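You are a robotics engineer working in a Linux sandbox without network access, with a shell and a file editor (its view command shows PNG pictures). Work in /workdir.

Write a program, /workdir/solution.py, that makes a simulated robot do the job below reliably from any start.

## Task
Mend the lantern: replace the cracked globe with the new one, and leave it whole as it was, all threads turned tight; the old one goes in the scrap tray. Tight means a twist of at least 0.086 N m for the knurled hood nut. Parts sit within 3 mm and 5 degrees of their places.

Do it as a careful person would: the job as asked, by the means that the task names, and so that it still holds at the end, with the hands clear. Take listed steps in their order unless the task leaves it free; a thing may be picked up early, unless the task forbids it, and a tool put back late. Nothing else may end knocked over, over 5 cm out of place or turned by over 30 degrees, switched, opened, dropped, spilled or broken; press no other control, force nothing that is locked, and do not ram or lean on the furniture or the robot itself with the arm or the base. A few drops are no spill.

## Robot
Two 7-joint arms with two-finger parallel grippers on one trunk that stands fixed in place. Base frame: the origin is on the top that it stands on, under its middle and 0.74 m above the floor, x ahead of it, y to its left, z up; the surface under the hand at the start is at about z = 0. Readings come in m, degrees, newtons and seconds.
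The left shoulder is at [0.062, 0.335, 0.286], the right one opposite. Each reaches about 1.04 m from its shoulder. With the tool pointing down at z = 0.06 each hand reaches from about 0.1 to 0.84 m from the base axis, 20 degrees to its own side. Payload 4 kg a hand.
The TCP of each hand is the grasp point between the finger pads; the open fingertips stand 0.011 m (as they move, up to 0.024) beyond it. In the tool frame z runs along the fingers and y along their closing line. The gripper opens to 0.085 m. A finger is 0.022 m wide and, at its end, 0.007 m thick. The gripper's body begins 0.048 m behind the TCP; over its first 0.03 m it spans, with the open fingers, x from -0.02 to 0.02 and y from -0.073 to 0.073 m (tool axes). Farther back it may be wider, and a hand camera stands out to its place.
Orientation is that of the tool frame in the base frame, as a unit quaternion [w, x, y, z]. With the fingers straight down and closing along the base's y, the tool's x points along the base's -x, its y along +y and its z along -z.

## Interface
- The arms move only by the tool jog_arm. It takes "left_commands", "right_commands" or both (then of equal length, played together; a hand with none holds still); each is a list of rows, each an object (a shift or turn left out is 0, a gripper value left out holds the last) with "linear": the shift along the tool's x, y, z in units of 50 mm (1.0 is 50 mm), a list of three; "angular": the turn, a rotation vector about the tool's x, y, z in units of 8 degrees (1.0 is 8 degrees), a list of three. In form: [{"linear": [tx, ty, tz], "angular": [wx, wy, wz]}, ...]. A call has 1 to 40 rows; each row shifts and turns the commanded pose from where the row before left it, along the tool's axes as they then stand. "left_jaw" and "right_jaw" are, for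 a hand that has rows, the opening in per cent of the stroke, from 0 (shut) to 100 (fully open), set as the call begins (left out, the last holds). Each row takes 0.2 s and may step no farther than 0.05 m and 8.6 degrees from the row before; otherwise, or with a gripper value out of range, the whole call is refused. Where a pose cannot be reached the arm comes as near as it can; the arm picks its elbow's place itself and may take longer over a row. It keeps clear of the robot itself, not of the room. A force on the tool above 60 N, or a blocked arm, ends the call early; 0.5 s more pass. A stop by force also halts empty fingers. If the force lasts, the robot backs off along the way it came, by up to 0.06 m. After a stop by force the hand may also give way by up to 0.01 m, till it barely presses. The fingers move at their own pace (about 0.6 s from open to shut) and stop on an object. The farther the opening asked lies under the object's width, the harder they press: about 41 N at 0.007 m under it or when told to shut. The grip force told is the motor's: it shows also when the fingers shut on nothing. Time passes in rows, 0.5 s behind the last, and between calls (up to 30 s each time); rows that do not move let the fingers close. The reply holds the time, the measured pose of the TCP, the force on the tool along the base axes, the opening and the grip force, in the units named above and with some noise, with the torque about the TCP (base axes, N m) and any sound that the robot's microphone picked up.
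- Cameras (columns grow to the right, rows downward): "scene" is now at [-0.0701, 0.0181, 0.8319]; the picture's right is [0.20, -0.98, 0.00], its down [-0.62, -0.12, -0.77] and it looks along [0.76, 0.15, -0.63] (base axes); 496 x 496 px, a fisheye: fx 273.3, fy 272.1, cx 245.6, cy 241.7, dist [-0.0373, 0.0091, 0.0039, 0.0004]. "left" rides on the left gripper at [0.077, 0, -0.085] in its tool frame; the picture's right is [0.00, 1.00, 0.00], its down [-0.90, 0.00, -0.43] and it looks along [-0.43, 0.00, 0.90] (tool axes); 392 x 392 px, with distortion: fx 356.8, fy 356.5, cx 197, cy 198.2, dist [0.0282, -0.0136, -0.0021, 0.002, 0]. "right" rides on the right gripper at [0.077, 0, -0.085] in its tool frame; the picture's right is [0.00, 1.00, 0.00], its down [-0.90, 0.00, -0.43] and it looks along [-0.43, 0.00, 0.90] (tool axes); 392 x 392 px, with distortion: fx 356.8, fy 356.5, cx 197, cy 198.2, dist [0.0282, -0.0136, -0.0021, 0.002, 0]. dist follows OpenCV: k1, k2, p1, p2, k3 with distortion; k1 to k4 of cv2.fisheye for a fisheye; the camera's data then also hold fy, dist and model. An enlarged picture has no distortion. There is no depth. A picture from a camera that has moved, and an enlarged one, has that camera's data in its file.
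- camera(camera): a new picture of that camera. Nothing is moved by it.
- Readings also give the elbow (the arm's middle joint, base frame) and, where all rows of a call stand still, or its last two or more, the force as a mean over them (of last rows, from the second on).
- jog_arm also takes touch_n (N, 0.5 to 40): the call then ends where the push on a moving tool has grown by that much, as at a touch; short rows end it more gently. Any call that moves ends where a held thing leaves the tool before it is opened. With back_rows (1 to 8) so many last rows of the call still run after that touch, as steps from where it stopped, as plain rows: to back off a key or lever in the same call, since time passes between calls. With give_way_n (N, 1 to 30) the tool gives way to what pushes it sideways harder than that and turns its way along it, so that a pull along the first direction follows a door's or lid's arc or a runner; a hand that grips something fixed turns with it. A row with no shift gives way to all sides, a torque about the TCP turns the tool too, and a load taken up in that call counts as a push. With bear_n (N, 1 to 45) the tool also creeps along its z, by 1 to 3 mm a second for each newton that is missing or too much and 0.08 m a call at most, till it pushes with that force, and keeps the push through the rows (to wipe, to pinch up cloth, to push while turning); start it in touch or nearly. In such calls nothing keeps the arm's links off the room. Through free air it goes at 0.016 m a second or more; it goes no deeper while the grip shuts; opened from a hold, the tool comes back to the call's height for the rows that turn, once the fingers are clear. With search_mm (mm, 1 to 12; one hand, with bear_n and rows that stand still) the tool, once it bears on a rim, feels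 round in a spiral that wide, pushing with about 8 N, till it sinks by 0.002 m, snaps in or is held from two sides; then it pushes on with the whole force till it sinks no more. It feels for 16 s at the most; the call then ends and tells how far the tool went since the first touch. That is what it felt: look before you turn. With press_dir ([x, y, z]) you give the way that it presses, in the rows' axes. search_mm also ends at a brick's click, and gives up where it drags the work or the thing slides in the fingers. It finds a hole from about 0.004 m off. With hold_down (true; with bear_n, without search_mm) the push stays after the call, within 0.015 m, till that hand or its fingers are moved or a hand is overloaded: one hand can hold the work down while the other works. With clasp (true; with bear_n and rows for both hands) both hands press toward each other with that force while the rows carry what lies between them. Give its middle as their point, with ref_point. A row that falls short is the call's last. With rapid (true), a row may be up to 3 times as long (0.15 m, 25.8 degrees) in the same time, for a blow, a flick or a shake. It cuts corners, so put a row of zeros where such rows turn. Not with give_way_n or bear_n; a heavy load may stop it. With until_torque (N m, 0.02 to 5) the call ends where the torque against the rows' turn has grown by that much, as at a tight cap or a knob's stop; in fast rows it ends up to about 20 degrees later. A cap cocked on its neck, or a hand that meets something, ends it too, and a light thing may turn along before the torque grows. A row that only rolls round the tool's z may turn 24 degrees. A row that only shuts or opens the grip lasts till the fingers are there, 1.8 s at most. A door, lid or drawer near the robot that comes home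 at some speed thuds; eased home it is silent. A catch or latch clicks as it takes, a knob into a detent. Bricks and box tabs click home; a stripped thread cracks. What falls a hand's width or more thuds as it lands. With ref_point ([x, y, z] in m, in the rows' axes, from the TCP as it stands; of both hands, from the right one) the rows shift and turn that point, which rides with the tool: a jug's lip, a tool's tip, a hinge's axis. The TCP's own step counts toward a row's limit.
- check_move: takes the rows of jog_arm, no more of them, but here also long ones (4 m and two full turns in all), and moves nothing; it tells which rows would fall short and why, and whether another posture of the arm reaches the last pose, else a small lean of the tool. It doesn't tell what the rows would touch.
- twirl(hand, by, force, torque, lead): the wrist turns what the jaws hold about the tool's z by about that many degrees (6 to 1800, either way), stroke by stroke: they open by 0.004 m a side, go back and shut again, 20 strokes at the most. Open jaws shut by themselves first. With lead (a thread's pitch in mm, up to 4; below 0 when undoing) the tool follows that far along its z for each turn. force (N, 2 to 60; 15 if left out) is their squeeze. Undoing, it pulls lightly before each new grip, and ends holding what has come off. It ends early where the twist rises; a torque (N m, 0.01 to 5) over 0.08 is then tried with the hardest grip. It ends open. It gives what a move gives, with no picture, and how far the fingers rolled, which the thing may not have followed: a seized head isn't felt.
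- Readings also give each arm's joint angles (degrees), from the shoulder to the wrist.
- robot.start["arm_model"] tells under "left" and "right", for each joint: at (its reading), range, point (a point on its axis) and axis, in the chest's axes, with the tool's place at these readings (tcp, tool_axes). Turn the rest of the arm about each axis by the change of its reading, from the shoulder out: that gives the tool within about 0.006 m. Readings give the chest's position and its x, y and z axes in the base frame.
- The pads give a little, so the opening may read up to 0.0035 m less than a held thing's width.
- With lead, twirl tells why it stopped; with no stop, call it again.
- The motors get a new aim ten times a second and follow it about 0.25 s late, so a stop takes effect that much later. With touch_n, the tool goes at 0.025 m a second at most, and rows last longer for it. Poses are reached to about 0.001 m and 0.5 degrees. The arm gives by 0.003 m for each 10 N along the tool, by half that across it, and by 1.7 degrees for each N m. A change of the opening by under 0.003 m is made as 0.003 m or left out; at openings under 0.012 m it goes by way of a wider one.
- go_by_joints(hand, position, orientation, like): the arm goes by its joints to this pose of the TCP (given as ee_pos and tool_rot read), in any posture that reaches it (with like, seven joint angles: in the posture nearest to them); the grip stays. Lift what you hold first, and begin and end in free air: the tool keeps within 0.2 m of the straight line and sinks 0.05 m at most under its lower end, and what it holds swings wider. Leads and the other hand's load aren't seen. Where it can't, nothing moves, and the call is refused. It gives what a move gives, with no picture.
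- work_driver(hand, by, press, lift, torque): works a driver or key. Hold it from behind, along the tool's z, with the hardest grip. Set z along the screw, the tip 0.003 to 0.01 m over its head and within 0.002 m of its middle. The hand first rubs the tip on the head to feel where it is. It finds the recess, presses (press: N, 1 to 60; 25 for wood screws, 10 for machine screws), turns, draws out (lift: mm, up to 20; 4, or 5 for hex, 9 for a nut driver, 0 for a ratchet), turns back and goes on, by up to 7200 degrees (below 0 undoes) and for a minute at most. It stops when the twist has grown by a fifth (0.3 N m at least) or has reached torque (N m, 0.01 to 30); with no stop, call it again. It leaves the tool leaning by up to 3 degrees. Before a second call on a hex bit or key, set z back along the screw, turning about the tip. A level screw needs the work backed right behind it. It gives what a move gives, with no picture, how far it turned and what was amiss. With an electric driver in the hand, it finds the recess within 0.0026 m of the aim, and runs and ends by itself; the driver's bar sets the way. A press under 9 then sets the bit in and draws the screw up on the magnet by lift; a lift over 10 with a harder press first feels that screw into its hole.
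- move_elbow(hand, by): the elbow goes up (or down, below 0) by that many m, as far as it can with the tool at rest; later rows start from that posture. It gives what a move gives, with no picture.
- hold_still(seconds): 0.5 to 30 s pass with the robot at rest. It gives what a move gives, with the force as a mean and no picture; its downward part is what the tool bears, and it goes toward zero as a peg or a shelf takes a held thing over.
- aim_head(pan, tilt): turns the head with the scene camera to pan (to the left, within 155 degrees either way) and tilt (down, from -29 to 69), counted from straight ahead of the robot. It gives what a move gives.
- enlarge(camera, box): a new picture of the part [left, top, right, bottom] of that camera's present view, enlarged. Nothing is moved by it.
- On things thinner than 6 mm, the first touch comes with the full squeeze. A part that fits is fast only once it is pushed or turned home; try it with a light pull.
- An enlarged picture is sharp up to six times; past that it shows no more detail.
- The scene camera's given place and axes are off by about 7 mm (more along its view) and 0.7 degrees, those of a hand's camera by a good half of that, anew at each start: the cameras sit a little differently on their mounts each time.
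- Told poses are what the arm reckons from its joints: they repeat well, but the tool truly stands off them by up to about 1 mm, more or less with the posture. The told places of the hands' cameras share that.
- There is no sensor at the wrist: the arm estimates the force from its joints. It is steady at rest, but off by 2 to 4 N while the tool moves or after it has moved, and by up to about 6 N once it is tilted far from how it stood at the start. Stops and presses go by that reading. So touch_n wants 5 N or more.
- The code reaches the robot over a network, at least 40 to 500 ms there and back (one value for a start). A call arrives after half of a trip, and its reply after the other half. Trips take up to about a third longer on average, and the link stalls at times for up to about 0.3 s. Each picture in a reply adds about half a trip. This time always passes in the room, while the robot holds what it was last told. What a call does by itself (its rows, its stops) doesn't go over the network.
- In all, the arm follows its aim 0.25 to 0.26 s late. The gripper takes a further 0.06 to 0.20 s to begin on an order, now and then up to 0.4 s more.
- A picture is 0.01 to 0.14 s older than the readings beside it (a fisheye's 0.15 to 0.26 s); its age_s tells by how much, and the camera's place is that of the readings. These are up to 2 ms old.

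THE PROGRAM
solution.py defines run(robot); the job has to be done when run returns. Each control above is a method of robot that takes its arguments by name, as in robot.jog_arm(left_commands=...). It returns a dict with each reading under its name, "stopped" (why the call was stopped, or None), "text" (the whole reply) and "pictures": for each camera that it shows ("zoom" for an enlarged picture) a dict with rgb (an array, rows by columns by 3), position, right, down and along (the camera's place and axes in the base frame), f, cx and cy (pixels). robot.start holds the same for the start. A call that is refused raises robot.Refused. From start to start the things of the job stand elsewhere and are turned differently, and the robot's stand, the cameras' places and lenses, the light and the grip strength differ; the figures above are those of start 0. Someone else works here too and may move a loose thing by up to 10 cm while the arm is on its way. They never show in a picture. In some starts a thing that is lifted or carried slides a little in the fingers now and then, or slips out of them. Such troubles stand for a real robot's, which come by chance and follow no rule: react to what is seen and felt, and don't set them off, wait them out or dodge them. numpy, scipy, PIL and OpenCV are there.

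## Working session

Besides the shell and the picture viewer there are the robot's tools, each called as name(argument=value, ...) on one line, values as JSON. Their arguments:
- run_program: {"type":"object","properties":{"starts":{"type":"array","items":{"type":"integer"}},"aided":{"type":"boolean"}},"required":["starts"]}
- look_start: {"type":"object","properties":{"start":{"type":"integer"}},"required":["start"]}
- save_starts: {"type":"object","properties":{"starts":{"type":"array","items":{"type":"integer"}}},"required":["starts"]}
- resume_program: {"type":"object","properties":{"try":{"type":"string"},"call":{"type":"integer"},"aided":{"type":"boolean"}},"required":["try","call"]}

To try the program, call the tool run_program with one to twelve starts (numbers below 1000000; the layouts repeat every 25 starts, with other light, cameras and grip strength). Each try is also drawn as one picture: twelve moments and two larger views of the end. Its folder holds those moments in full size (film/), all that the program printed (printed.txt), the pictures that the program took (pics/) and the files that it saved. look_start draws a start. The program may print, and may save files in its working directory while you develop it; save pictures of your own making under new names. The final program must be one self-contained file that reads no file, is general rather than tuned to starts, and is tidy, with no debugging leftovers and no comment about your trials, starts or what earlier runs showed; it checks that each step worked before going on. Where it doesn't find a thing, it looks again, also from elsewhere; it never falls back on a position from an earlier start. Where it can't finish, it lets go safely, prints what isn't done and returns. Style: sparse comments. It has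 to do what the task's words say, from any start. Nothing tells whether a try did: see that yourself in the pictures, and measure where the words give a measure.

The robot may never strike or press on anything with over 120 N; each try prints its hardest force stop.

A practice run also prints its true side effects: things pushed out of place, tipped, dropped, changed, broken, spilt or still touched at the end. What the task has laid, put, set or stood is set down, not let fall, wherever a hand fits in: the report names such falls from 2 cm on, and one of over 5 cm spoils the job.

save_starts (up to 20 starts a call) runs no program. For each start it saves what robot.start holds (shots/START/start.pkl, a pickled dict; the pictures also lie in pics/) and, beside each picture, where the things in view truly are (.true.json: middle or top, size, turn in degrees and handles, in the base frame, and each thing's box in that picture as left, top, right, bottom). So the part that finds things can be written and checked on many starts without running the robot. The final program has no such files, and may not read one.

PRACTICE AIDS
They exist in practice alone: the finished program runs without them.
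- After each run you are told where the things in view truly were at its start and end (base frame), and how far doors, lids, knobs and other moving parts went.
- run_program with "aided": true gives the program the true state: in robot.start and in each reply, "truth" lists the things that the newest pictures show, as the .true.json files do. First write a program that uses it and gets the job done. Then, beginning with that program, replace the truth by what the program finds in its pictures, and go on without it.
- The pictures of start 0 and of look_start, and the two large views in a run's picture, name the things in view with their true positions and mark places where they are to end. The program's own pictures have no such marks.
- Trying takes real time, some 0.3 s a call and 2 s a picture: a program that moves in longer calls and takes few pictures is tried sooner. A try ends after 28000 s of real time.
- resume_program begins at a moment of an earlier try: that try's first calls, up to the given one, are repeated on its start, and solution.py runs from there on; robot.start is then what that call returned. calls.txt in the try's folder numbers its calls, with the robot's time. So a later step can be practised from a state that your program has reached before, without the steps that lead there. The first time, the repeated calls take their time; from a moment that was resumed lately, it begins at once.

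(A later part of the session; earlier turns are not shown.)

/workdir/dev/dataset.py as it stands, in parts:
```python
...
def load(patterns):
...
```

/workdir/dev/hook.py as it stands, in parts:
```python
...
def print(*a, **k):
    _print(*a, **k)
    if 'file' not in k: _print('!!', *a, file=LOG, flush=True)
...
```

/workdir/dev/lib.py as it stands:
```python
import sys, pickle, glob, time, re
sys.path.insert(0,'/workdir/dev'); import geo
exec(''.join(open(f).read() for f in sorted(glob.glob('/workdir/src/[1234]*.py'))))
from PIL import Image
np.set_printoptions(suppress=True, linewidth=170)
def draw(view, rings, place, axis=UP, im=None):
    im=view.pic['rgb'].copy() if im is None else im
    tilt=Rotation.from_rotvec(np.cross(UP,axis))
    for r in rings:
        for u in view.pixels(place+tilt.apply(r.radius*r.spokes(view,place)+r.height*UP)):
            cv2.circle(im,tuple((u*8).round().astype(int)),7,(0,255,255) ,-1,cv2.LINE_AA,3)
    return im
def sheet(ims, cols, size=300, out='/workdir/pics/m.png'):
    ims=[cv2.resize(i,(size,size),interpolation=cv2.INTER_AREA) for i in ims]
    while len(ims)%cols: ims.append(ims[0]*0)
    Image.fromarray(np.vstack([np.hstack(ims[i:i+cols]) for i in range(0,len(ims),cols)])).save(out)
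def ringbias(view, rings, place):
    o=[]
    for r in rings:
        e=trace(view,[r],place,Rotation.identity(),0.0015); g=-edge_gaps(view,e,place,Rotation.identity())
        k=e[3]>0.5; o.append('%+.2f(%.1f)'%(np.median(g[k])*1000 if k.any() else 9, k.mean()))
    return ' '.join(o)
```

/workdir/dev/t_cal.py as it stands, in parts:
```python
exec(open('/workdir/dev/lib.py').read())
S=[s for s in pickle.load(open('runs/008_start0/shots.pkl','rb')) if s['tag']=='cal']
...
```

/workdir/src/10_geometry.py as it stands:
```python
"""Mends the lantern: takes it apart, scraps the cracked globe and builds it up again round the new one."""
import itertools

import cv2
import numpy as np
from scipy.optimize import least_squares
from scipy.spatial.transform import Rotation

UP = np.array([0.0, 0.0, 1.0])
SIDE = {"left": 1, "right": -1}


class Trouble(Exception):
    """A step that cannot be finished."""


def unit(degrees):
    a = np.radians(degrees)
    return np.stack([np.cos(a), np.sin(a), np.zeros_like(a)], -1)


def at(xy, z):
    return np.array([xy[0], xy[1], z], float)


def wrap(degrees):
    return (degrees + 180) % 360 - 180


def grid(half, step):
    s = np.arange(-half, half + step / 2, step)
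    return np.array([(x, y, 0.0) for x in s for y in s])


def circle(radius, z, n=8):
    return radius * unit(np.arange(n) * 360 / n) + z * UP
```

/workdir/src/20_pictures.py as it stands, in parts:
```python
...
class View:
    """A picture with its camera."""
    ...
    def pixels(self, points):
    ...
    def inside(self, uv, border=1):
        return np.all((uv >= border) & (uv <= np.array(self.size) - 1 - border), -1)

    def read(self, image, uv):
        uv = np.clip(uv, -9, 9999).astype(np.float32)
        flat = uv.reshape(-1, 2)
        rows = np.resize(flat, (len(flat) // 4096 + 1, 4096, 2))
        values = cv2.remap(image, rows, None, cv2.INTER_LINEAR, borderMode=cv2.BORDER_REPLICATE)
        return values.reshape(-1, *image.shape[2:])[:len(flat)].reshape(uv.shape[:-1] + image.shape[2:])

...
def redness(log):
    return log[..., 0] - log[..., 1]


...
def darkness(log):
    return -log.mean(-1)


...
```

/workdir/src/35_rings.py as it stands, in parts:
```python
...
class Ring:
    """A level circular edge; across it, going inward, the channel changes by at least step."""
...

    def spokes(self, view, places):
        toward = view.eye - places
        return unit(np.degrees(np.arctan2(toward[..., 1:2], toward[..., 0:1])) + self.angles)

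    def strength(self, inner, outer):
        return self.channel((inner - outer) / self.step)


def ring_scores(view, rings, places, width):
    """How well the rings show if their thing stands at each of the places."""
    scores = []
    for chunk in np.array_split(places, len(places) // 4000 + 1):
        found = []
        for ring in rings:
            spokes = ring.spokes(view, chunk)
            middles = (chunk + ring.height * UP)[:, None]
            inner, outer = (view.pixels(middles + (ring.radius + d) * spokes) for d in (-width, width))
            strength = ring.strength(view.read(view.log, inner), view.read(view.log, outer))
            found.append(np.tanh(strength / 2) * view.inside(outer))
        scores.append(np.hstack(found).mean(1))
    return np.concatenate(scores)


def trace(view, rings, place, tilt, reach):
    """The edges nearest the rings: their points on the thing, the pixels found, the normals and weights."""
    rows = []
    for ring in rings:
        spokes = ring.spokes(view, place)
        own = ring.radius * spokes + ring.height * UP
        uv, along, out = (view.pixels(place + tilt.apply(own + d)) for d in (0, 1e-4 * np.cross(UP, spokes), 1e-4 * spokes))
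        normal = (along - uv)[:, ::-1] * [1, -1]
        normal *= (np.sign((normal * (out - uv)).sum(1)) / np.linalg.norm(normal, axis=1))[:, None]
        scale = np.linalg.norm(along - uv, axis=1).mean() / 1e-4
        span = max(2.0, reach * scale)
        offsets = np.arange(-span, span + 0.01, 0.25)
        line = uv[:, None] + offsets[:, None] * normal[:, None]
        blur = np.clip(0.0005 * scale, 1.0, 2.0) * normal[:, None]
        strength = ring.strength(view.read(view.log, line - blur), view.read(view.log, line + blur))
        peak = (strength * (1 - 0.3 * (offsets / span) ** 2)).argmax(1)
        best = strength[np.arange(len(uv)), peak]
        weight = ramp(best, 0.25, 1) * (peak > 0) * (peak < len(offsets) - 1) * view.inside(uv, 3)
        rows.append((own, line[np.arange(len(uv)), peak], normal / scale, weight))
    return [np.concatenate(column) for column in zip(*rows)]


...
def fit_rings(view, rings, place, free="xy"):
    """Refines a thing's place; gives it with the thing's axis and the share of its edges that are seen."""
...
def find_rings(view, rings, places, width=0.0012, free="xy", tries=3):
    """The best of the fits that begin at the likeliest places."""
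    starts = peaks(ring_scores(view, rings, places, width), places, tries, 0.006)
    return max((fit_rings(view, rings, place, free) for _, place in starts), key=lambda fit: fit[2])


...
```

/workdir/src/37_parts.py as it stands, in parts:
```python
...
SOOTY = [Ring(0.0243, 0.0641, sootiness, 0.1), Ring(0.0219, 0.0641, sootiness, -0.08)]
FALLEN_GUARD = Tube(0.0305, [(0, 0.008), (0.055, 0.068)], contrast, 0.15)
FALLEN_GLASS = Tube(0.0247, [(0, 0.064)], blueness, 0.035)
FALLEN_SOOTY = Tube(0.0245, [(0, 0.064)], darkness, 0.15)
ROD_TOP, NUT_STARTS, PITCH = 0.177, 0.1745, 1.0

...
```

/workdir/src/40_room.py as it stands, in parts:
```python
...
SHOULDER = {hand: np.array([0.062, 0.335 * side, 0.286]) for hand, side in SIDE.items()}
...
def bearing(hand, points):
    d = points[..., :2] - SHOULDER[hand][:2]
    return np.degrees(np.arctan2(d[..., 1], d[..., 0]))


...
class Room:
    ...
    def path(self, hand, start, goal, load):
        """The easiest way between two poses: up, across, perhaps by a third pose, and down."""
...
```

View /workdir/pics/m.png

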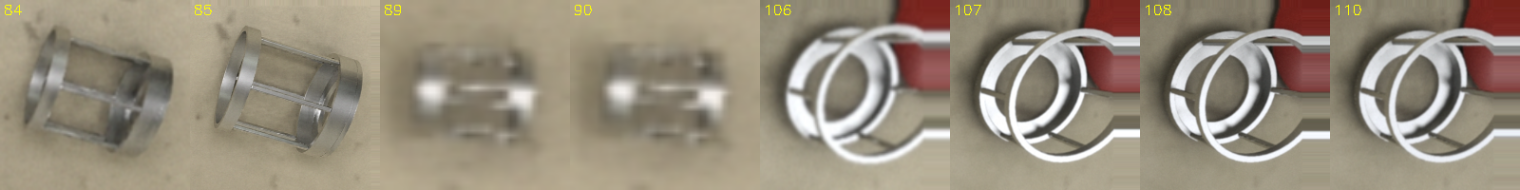

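```bash
cd /workdir && rm dev/fallen.pkl && cp -r src /tmp/src_030 && mkdir -p dev/keep && cp -r src dev/keep/src_030 && python3 - <<'E'
def sub(p,a,b,n=1):
    s=open(p).read(); assert s.count(a)>=1,(p,a); open(p,'w').write(s.replace(a,b))
p='src/35_rings.py'
sub(p,'''    def spokes(self, view, places):
        toward = view.eye - places
        return unit(np.degrees(np.arctan2(toward[..., 1:2], toward[..., 0:1])) + self.angles)

    def strength(self, inner, outer):
        return self.channel((inner - outer) / self.step)
''','''    def edge(self, view, places):
        """Its points, measured from the thing's place, with the directions out across and along it."""
        spokes = unit(heading(view.eye - places)[..., None] + self.angles)
        return self.radius * spokes + self.height * UP, spokes, np.cross(UP, spokes)


class Tube:
    """The outline of a tube on its side; its solid bands are measured from its foot."""

    def __init__(self, top, radius, bands, channel, step):
        self.top, self.height, self.channel, self.step = top, radius, channel, step
        self.bands = np.array(bands) - np.max(bands) / 2
        self.radius = np.hypot(radius, self.bands.max())

    def edge(self, view, places):
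        sight = (view.eye - places - self.height * UP)[..., None, :]
        side = np.cross(self.top, sight)
        side /= np.linalg.norm(side, axis=-1, keepdims=True)
        cos, sin, _ = unit(np.linspace(-70, 70, 11)).T[..., None]
        rows = []
        for low, high in self.bands:
            for end, out in ((low, -1), (high, 1)):
                back = np.sign(out * (sight @ self.top - end))[..., None] * np.cross(self.top, side)
                rows.append((end * self.top, sin * side + cos * back, out * self.top, cos * side - sin * back))
            along = np.arange(low + 0.003, high - 0.002, 0.004)[:, None] * self.top
            rows += [(along, out, out, self.top) for out in (side, -side)]
        axial, radial, *ways = (np.concatenate(c, -2) for c in zip(*(np.broadcast_arrays(*row) for row in rows)))
        return axial + self.height * (radial + UP), *ways


def edge_strength(view, ring, inner, outer):
    return ring.channel((view.read(view.log, inner) - view.read(view.log, outer)) / ring.step)
''')
sub(p,'''            spokes = ring.spokes(view, chunk)
            middles = (chunk + ring.height * UP)[:, None]
            inner, outer = (view.pixels(middles + (ring.radius + d) * spokes) for d in (-width, width))
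            strength = ring.strength(view.read(view.log, inner), view.read(view.log, outer))
            found.append(np.tanh(strength / 2) * view.inside(outer))
''','''            own, out, _ = ring.edge(view, chunk)
            inner, outer = (view.pixels(chunk[:, None] + own + d * out) for d in (-width, width))
            found.append(np.tanh(edge_strength(view, ring, inner, outer) / 2) * view.inside(outer))
''')
sub(p,'''        spokes = ring.spokes(view, place)
        own = ring.radius * spokes + ring.height * UP
        uv, along, out = (view.pixels(place + tilt.apply(own + d)) for d in (0, 1e-4 * np.cross(UP, spokes), 1e-4 * spokes))
''','''        own, *ways = ring.edge(view, place)
        uv, out, along = (view.pixels(place + tilt.apply(own + 1e-4 * way)) for way in (0, *ways))
''')
sub(p,"ring.strength(view.read(view.log, line - blur), view.read(view.log, line + blur))","edge_strength(view, ring, line - blur, line + blur)")
sub('src/10_geometry.py','''def at(xy, z):''','''def heading(vectors):
    return np.degrees(np.arctan2(vectors[..., 1], vectors[..., 0]))


def at(xy, z):''')
sub('src/40_room.py','''    d = points[..., :2] - SHOULDER[hand][:2]
    return np.degrees(np.arctan2(d[..., 1], d[..., 0]))''','''    return heading(points[..., :2] - SHOULDER[hand][:2])''')
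sub('dev/lib.py',"r.radius*r.spokes(view,place)+r.height*UP","r.edge(view,place)[0]")
import os; os.remove('src/36_lying.py')
p='src/37_parts.py'
sub(p,'''FALLEN_GUARD = Tube(0.0305, [(0, 0.008), (0.055, 0.068)], contrast, 0.15)
FALLEN_GLASS = Tube(0.0247, [(0, 0.064)], blueness, 0.035)
FALLEN_SOOTY = Tube(0.0245, [(0, 0.064)], darkness, 0.15)
''','''UPENDED_GUARD = [Ring(0.0305, 0.068, contrast, 0.12), Ring(0.0275, 0.068, contrast, 0.12), Ring(0.0192, 0.002, contrast, 0.12)]
FALLEN_GUARD = (0.0305, [(0, 0.008), (0.055, 0.068)], contrast, 0.12)
FALLEN_GLASS = (0.0247, [(0, 0.064)], blueness, 0.025)
FALLEN_SOOTY = (0.0245, [(0, 0.064)], darkness, 0.12)
''')
E
cat > /tmp/b.py <<'E'
import sys; sys.path.insert(0,'/workdir/dev')
from lib import *
F=pickle.load(open('/tmp/fallen.pkl','rb'))
ims=[]
for k in (106,107,108,110):
    s=F[k]; v=View(s['pic'], s['mount'])
    f,_,sh=find_rings(v,UPENDED_GUARD,np.array([.174,-.02,0])+grid(.009,.0015)); print(f,sh,ringbias(v,UPENDED_GUARD,f)); ims.append(draw(v,UPENDED_GUARD,f))
M={'globe guard':FALLEN_GUARD,'new globe':FALLEN_GLASS,'cracked globe':FALLEN_SOOTY}
for k,s in enumerate(F):
    v=View(s['pic'], s['mount'] if s['mount'] is not None and s['cam']!='scene' else np.zeros(6))
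    for t in s['truth']:
        if t.get('tilt',0)==90 and t['name'] in M and v.inside(v.pixels(np.array(t['centre'])),60) and v.focal[0]/np.linalg.norm(v.eye-t['centre'])>1500:
            place=at(t['centre'],0); top=unit(0); t0=time.time()
            for half, step, width, turns in ((0.016, 0.004, 0.003, np.arange(0,360,8)), (0.005, 0.001, 0.0012, np.r_[-8:9:2, 172:189:2])):
                places=place+grid(half,step); tops=unit(heading(top)+turns)
                sc=np.array([ring_scores(v,[Tube(x,*M[t['name']])],places,width) for x in tops]); place,top=places[sc.max(0).argmax()],tops[sc.max(1).argmax()]
            r=[find_rings(v,[Tube(x,*M[t['name']])],place+grid(.003,.0015),free='xyz',tries=1) for x in (top,-top)]
            print(k,t['name'],s['cam'],'%.2f'%sc.max(),['%.2f'%x[2] for x in r],np.round((r[0][0]-at(t['centre'],0))*1000),round(heading(top)),'%.1fs'%(time.time()-t0))
            if k in (85,35,74,48,46,77,3,63): ims.append(draw(v,[Tube(top,*M[t['name']])],r[0][0]))
sheet(ims,4,392)
E
python3 /tmp/b.py
```

```text
[ 0.17524628 -0.02017921  0.        ] 0.75164 +0.24(0.7) -0.28(0.7) -0.43(1.0)
[ 0.17487054 -0.02065065  0.        ] 0.78435403 +0.23(0.7) +0.02(0.7) -0.15(0.9)
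[ 0.17482063 -0.02067547  0.        ] 0.7895775 +0.17(0.7) +0.07(0.7) -0.14(0.9)
[ 0.17491636 -0.02061728  0.        ] 0.7797947 +0.24(0.7) -0.01(0.8) -0.19(0.9)
2 cracked globe left 0.49 ['0.44', '0.38'] [ -2.   2. -10.] 20 0.2s
3 cracked globe left 0.52 ['0.54', '0.53'] [-1.  2. -5.] 20 0.1s
5 cracked globe left 0.61 ['0.60', '0.59'] [0. 3. 2.] 22 0.1s
7 cracked globe left 0.69 ['0.70', '0.69'] [0. 3. 3.] 22 0.1s
9 cracked globe left 0.64 ['0.56', '0.62'] [1. 1. 1.] -158 0.1s
11 cracked globe left 0.65 ['0.58', '0.54'] [-0.  2. -0.] 20 0.1s
24 cracked globe left 0.79 ['0.56', '0.56'] [-1.  1.  4.] -148 0.2s
25 cracked globe left 0.80 ['0.71', '0.71'] [-1.  3. -8.] -148 0.2s
27 cracked globe left 0.67 ['0.62', '0.54'] [-0. -0.  1.] -146 0.2s
29 cracked globe left 0.71 ['0.48', '0.48'] [-1.  0.  1.] 34 0.2s
31 cracked globe left 0.72 ['0.63', '0.63'] [-1.  0.  3.] 32 0.1s
33 cracked globe left 0.72 ['0.65', '0.65'] [-0.  1.  5.] -148 0.1s
34 new globe left 0.82 ['0.79', '0.75'] [-1. -0.  1.] 160 0.2s
35 new globe left 0.81 ['0.81', '0.95'] [-2. -3. -5.] 160 0.1s
37 new globe left 0.79 ['0.83', '0.82'] [ -6.  -1. -11.] 160 0.1s
39 new globe left 0.83 ['0.85', '0.83'] [  2.  -4. -10.] -20 0.1s
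41 new globe left 0.69 ['0.68', '0.66'] [-3. -0. -1.] -22 0.1s
43 new globe left 0.78 ['0.76', '0.75'] [-2.  5. -9.] -20 0.1s
46 cracked globe scene 0.67 ['0.58', '0.58'] [ -1.  10. -15.] -146 0.1s
48 new globe scene 0.68 ['0.94', '0.94'] [  2.  11. -20.] -20 0.1s
52 cracked globe left 0.73 ['0.61', '0.57'] [ 1.  1. -2.] -152 0.2s
53 cracked globe left 0.75 ['0.75', '0.69'] [ 0.  0. -0.] -154 0.1s
55 cracked globe left 0.80 ['0.63', '0.60'] [ 0. -0.  1.] 26 0.2s
57 cracked globe left 0.75 ['0.58', '0.60'] [ 1.  1. -3.] -152 0.1s
59 cracked globe left 0.81 ['0.67', '0.64'] [ 0. -0.  2.] -154 0.1s
61 cracked globe left 0.78 ['0.67', '0.63'] [-0.  0. -0.] 28 0.1s
63 cracked globe right 0.73 ['0.80', '0.81'] [ 0. -1.  3.] -126 0.1s
64 cracked globe right 0.68 ['0.58', '0.56'] [ 2. -2.  4.] -126 0.1s
65 cracked globe right 0.71 ['0.55', '0.48'] [-2. -1. -2.] -124 0.1s
74 new globe right 0.86 ['0.82', '0.86'] [ 0. -1.  2.] 172 0.1s
75 new globe right 0.86 ['0.78', '0.82'] [ 0. -1.  2.] -10 0.1s
77 cracked globe left 0.57 ['0.49', '0.47'] [-6. -3. -2.] -128 0.1s
85 globe guard left 0.66 ['0.71', '0.60'] [-1. -1.  2.] 84 0.2s
```

View /workdir/pics/m.png

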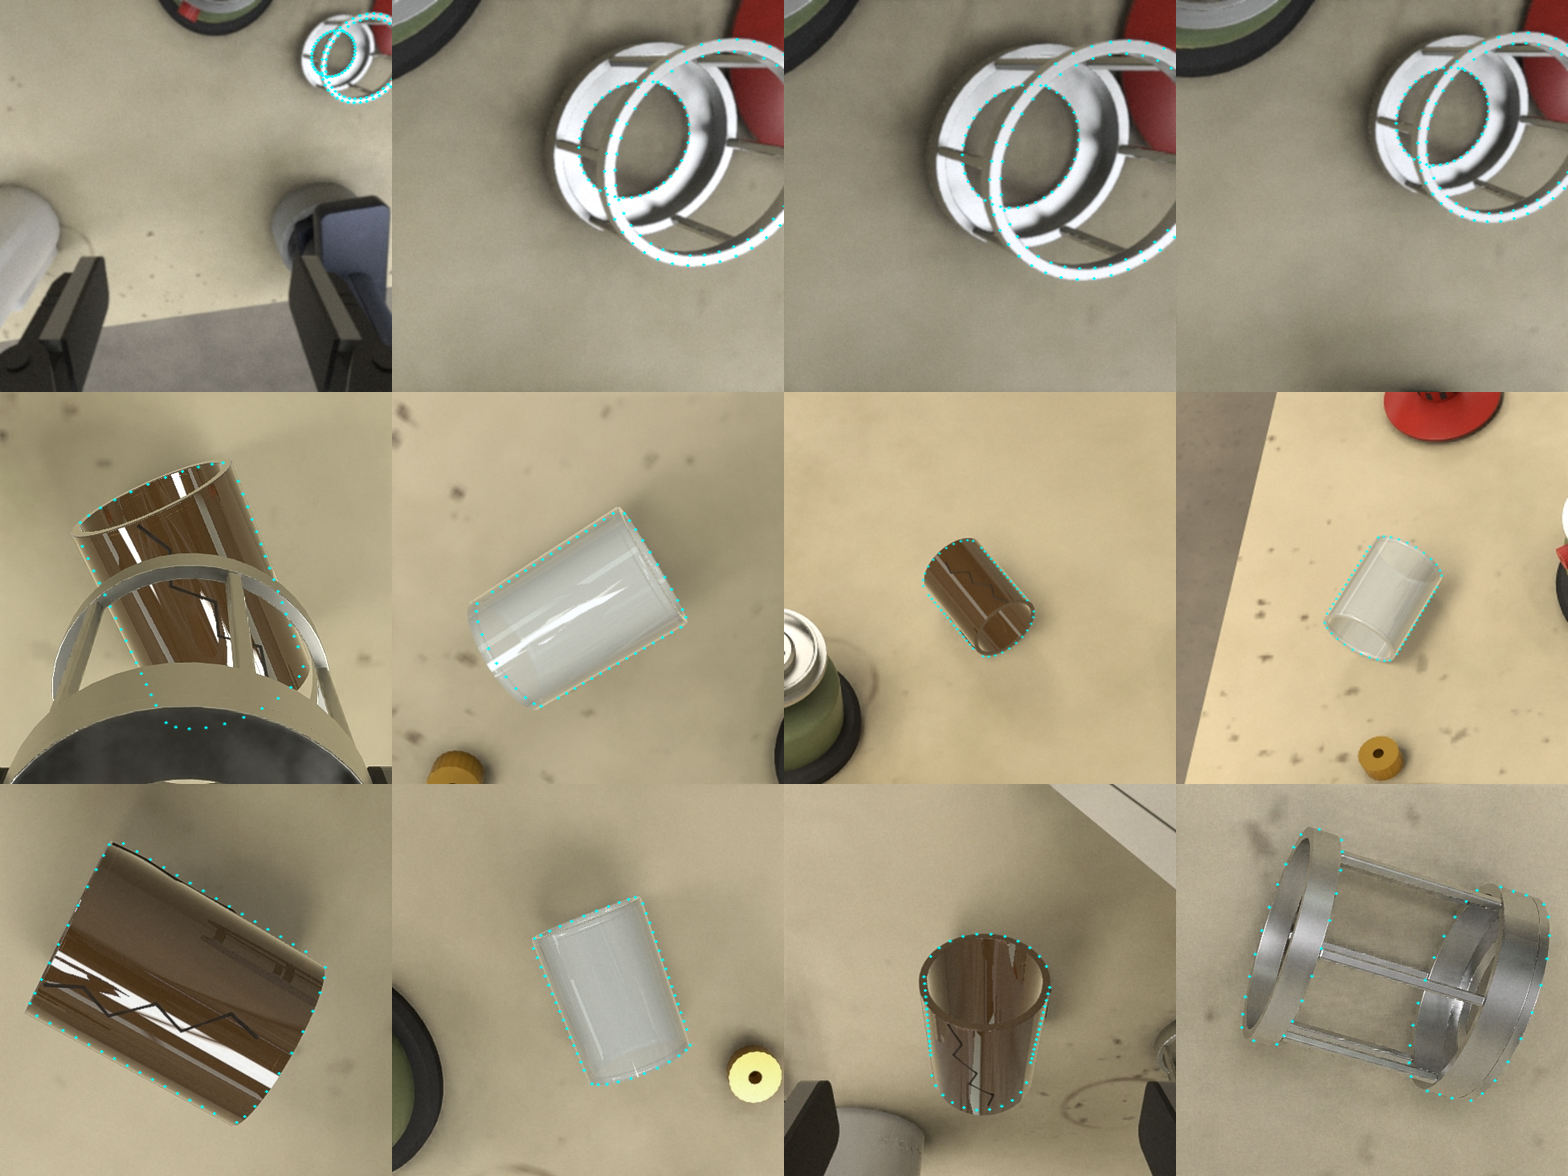

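```bash
cd /workdir && cat > /tmp/c.py <<'E'
import sys; sys.path.insert(0,'/workdir/dev')
from lib import *
F=pickle.load(open('/tmp/fallen.pkl','rb'))
M={'globe guard':FALLEN_GUARD,'new globe':FALLEN_GLASS,'cracked globe':FALLEN_SOOTY}
D={n:[] for n in M}
for k,s in enumerate(F):
    v=View(s['pic'], s['mount'] if s['mount'] is not None and s['cam']!='scene' else np.zeros(6))
    for t in s['truth']:
        if k>3 and t.get('tilt',0)==90 and t['name'] in M and v.inside(v.pixels(np.array(t['centre'])),60) and v.focal[0]/np.linalg.norm(v.eye-t['centre'])>1500 and s['cam']!='scene' and s['mount'] is not None:
            place=at(t['centre'],0); top=unit(0)
            for half, step, width, turns in ((0.016, 0.004, 0.003, np.arange(0,360,8)), (0.005, 0.001, 0.0012, np.r_[-8:9:1, 172:189:1])):
                places=place+grid(half,step); tops=unit(heading(top)+turns)
                sc=np.array([ring_scores(v,[Tube(x,*M[t['name']])],places,width) for x in tops]); place,top=places[sc.max(0).argmax()],tops[sc.max(1).argmax()]
            D[t['name']].append((v,place,top))
def ev(n,m):
    r=[fit_rings(v,[Tube(top,*m)],p)[2] for v,p,top in D[n]]; return '%.2f/%.2f'%(np.mean(r),np.min(r))
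for n,ch,st in (('new globe',blueness,.025),('cracked globe',darkness,.12),('cracked globe',contrast,.2),('cracked globe',redness,.04)):
    print(n,ch.__name__,len(D[n]))
    for r in (.0235,.024,.0245,.025,.0255): print('  r',r,[ev(n,(r,[(0,L)],ch,st)) for L in (.063,.064,.065,.066)])
for r in (.03,.0305): print([ev('globe guard',(r,b,contrast,.12)) for b in ([(0,.008),(.055,.068)],[(0,.008),(.056,.068)],[(0,.008),(.054,.068)],[(0,.007),(.055,.068)])])
E
python3 /tmp/c.py
```

```text
new globe blueness 8
  r 0.0235 ['0.73/0.56', '0.73/0.54', '0.79/0.63', '0.92/0.83']
  r 0.024 ['0.79/0.70', '0.78/0.69', '0.91/0.75', '0.95/0.83']
  r 0.0245 ['0.73/0.50', '0.71/0.51', '0.91/0.75', '0.86/0.61']
  r 0.025 ['0.56/0.43', '0.66/0.55', '0.73/0.55', '0.56/0.49']
  r 0.0255 ['0.52/0.49', '0.60/0.49', '0.63/0.48', '0.49/0.43']
cracked globe darkness 19
  r 0.0235 ['0.66/0.37', '0.66/0.46', '0.77/0.44', '0.76/0.46']
  r 0.024 ['0.62/0.44', '0.66/0.46', '0.74/0.48', '0.66/0.49']
  r 0.0245 ['0.53/0.38', '0.57/0.36', '0.62/0.42', '0.47/0.35']
  r 0.025 ['0.45/0.31', '0.50/0.37', '0.50/0.30', '0.40/0.24']
  r 0.0255 ['0.37/0.22', '0.43/0.30', '0.42/0.19', '0.33/0.17']
cracked globe contrast 19
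  r 0.0235 ['0.70/0.37', '0.69/0.49', '0.82/0.46', '0.79/0.50']
  r 0.024 ['0.66/0.46', '0.68/0.50', '0.78/0.54', '0.69/0.48']
  r 0.0245 ['0.62/0.26', '0.64/0.34', '0.72/0.49', '0.53/0.33']
  r 0.025 ['0.49/0.31', '0.55/0.39', '0.54/0.31', '0.43/0.30']
  r 0.0255 ['0.46/0.36', '0.49/0.30', '0.46/0.21', '0.39/0.19']
cracked globe redness 19
  r 0.0235 ['0.51/0.31', '0.52/0.36', '0.64/0.36', '0.57/0.35']
  r 0.024 ['0.49/0.36', '0.54/0.33', '0.61/0.37', '0.47/0.29']
  r 0.0245 ['0.41/0.31', '0.48/0.37', '0.47/0.33', '0.36/0.17']
  r 0.025 ['0.37/0.26', '0.42/0.27', '0.39/0.12', '0.31/0.16']
  r 0.0255 ['0.34/0.23', '0.38/0.16', '0.34/0.11', '0.26/0.09']
['0.64/0.64', '0.70/0.70', '0.59/0.59', '0.71/0.71']
['0.70/0.70', '0.72/0.72', '0.71/0.71', '0.78/0.78']
```

```bash
cd /workdir && python3 - <<'E'
s=open('/tmp/c.py').read()
s=s[:s.index("for n,ch,st in")]+'''
for nm,ch in (('dark',darkness),('dr',lambda l:np.maximum(darkness(l),3*redness(l))),('d+r',lambda l:darkness(l)+2*redness(l)),('con',contrast)):
    print(nm,[ev('cracked globe',(r,[(0,.0652)],ch,st)) for r in (.0233,.0237) for st in (.06,.12,.2)])
print([ev('new globe',(.0238,[(0,L)],blueness,st)) for L in (.0652,.0656) for st in (.015,.025,.04)])
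for r in (.0303,.0308): print([ev('globe guard',(r,b,contrast,.1)) for b in ([(0,.007),(.055,.068)],[(0,.007),(.056,.068)],[(0,.006),(.055,.068)],[(0,.0075),(.0555,.0685)])])
'''
open('/tmp/c2.py','w').write(s)
E
python3 /tmp/c2.py
```

```text
dark ['0.72/0.33', '0.73/0.39', '0.71/0.37', '0.80/0.52', '0.80/0.52', '0.78/0.41']
dr ['0.73/0.33', '0.72/0.39', '0.70/0.37', '0.80/0.52', '0.80/0.52', '0.78/0.41']
d+r ['0.74/0.33', '0.75/0.33', '0.73/0.35', '0.81/0.52', '0.80/0.52', '0.79/0.52']
con ['0.76/0.41', '0.76/0.41', '0.76/0.41', '0.81/0.50', '0.80/0.50', '0.80/0.50']
['0.88/0.54', '0.88/0.54', '0.79/0.45', '0.93/0.81', '0.93/0.81', '0.82/0.67']
['0.81/0.81', '0.72/0.72', '0.65/0.65', '0.81/0.81']
['0.80/0.80', '0.73/0.73', '0.64/0.64', '0.86/0.86']
```

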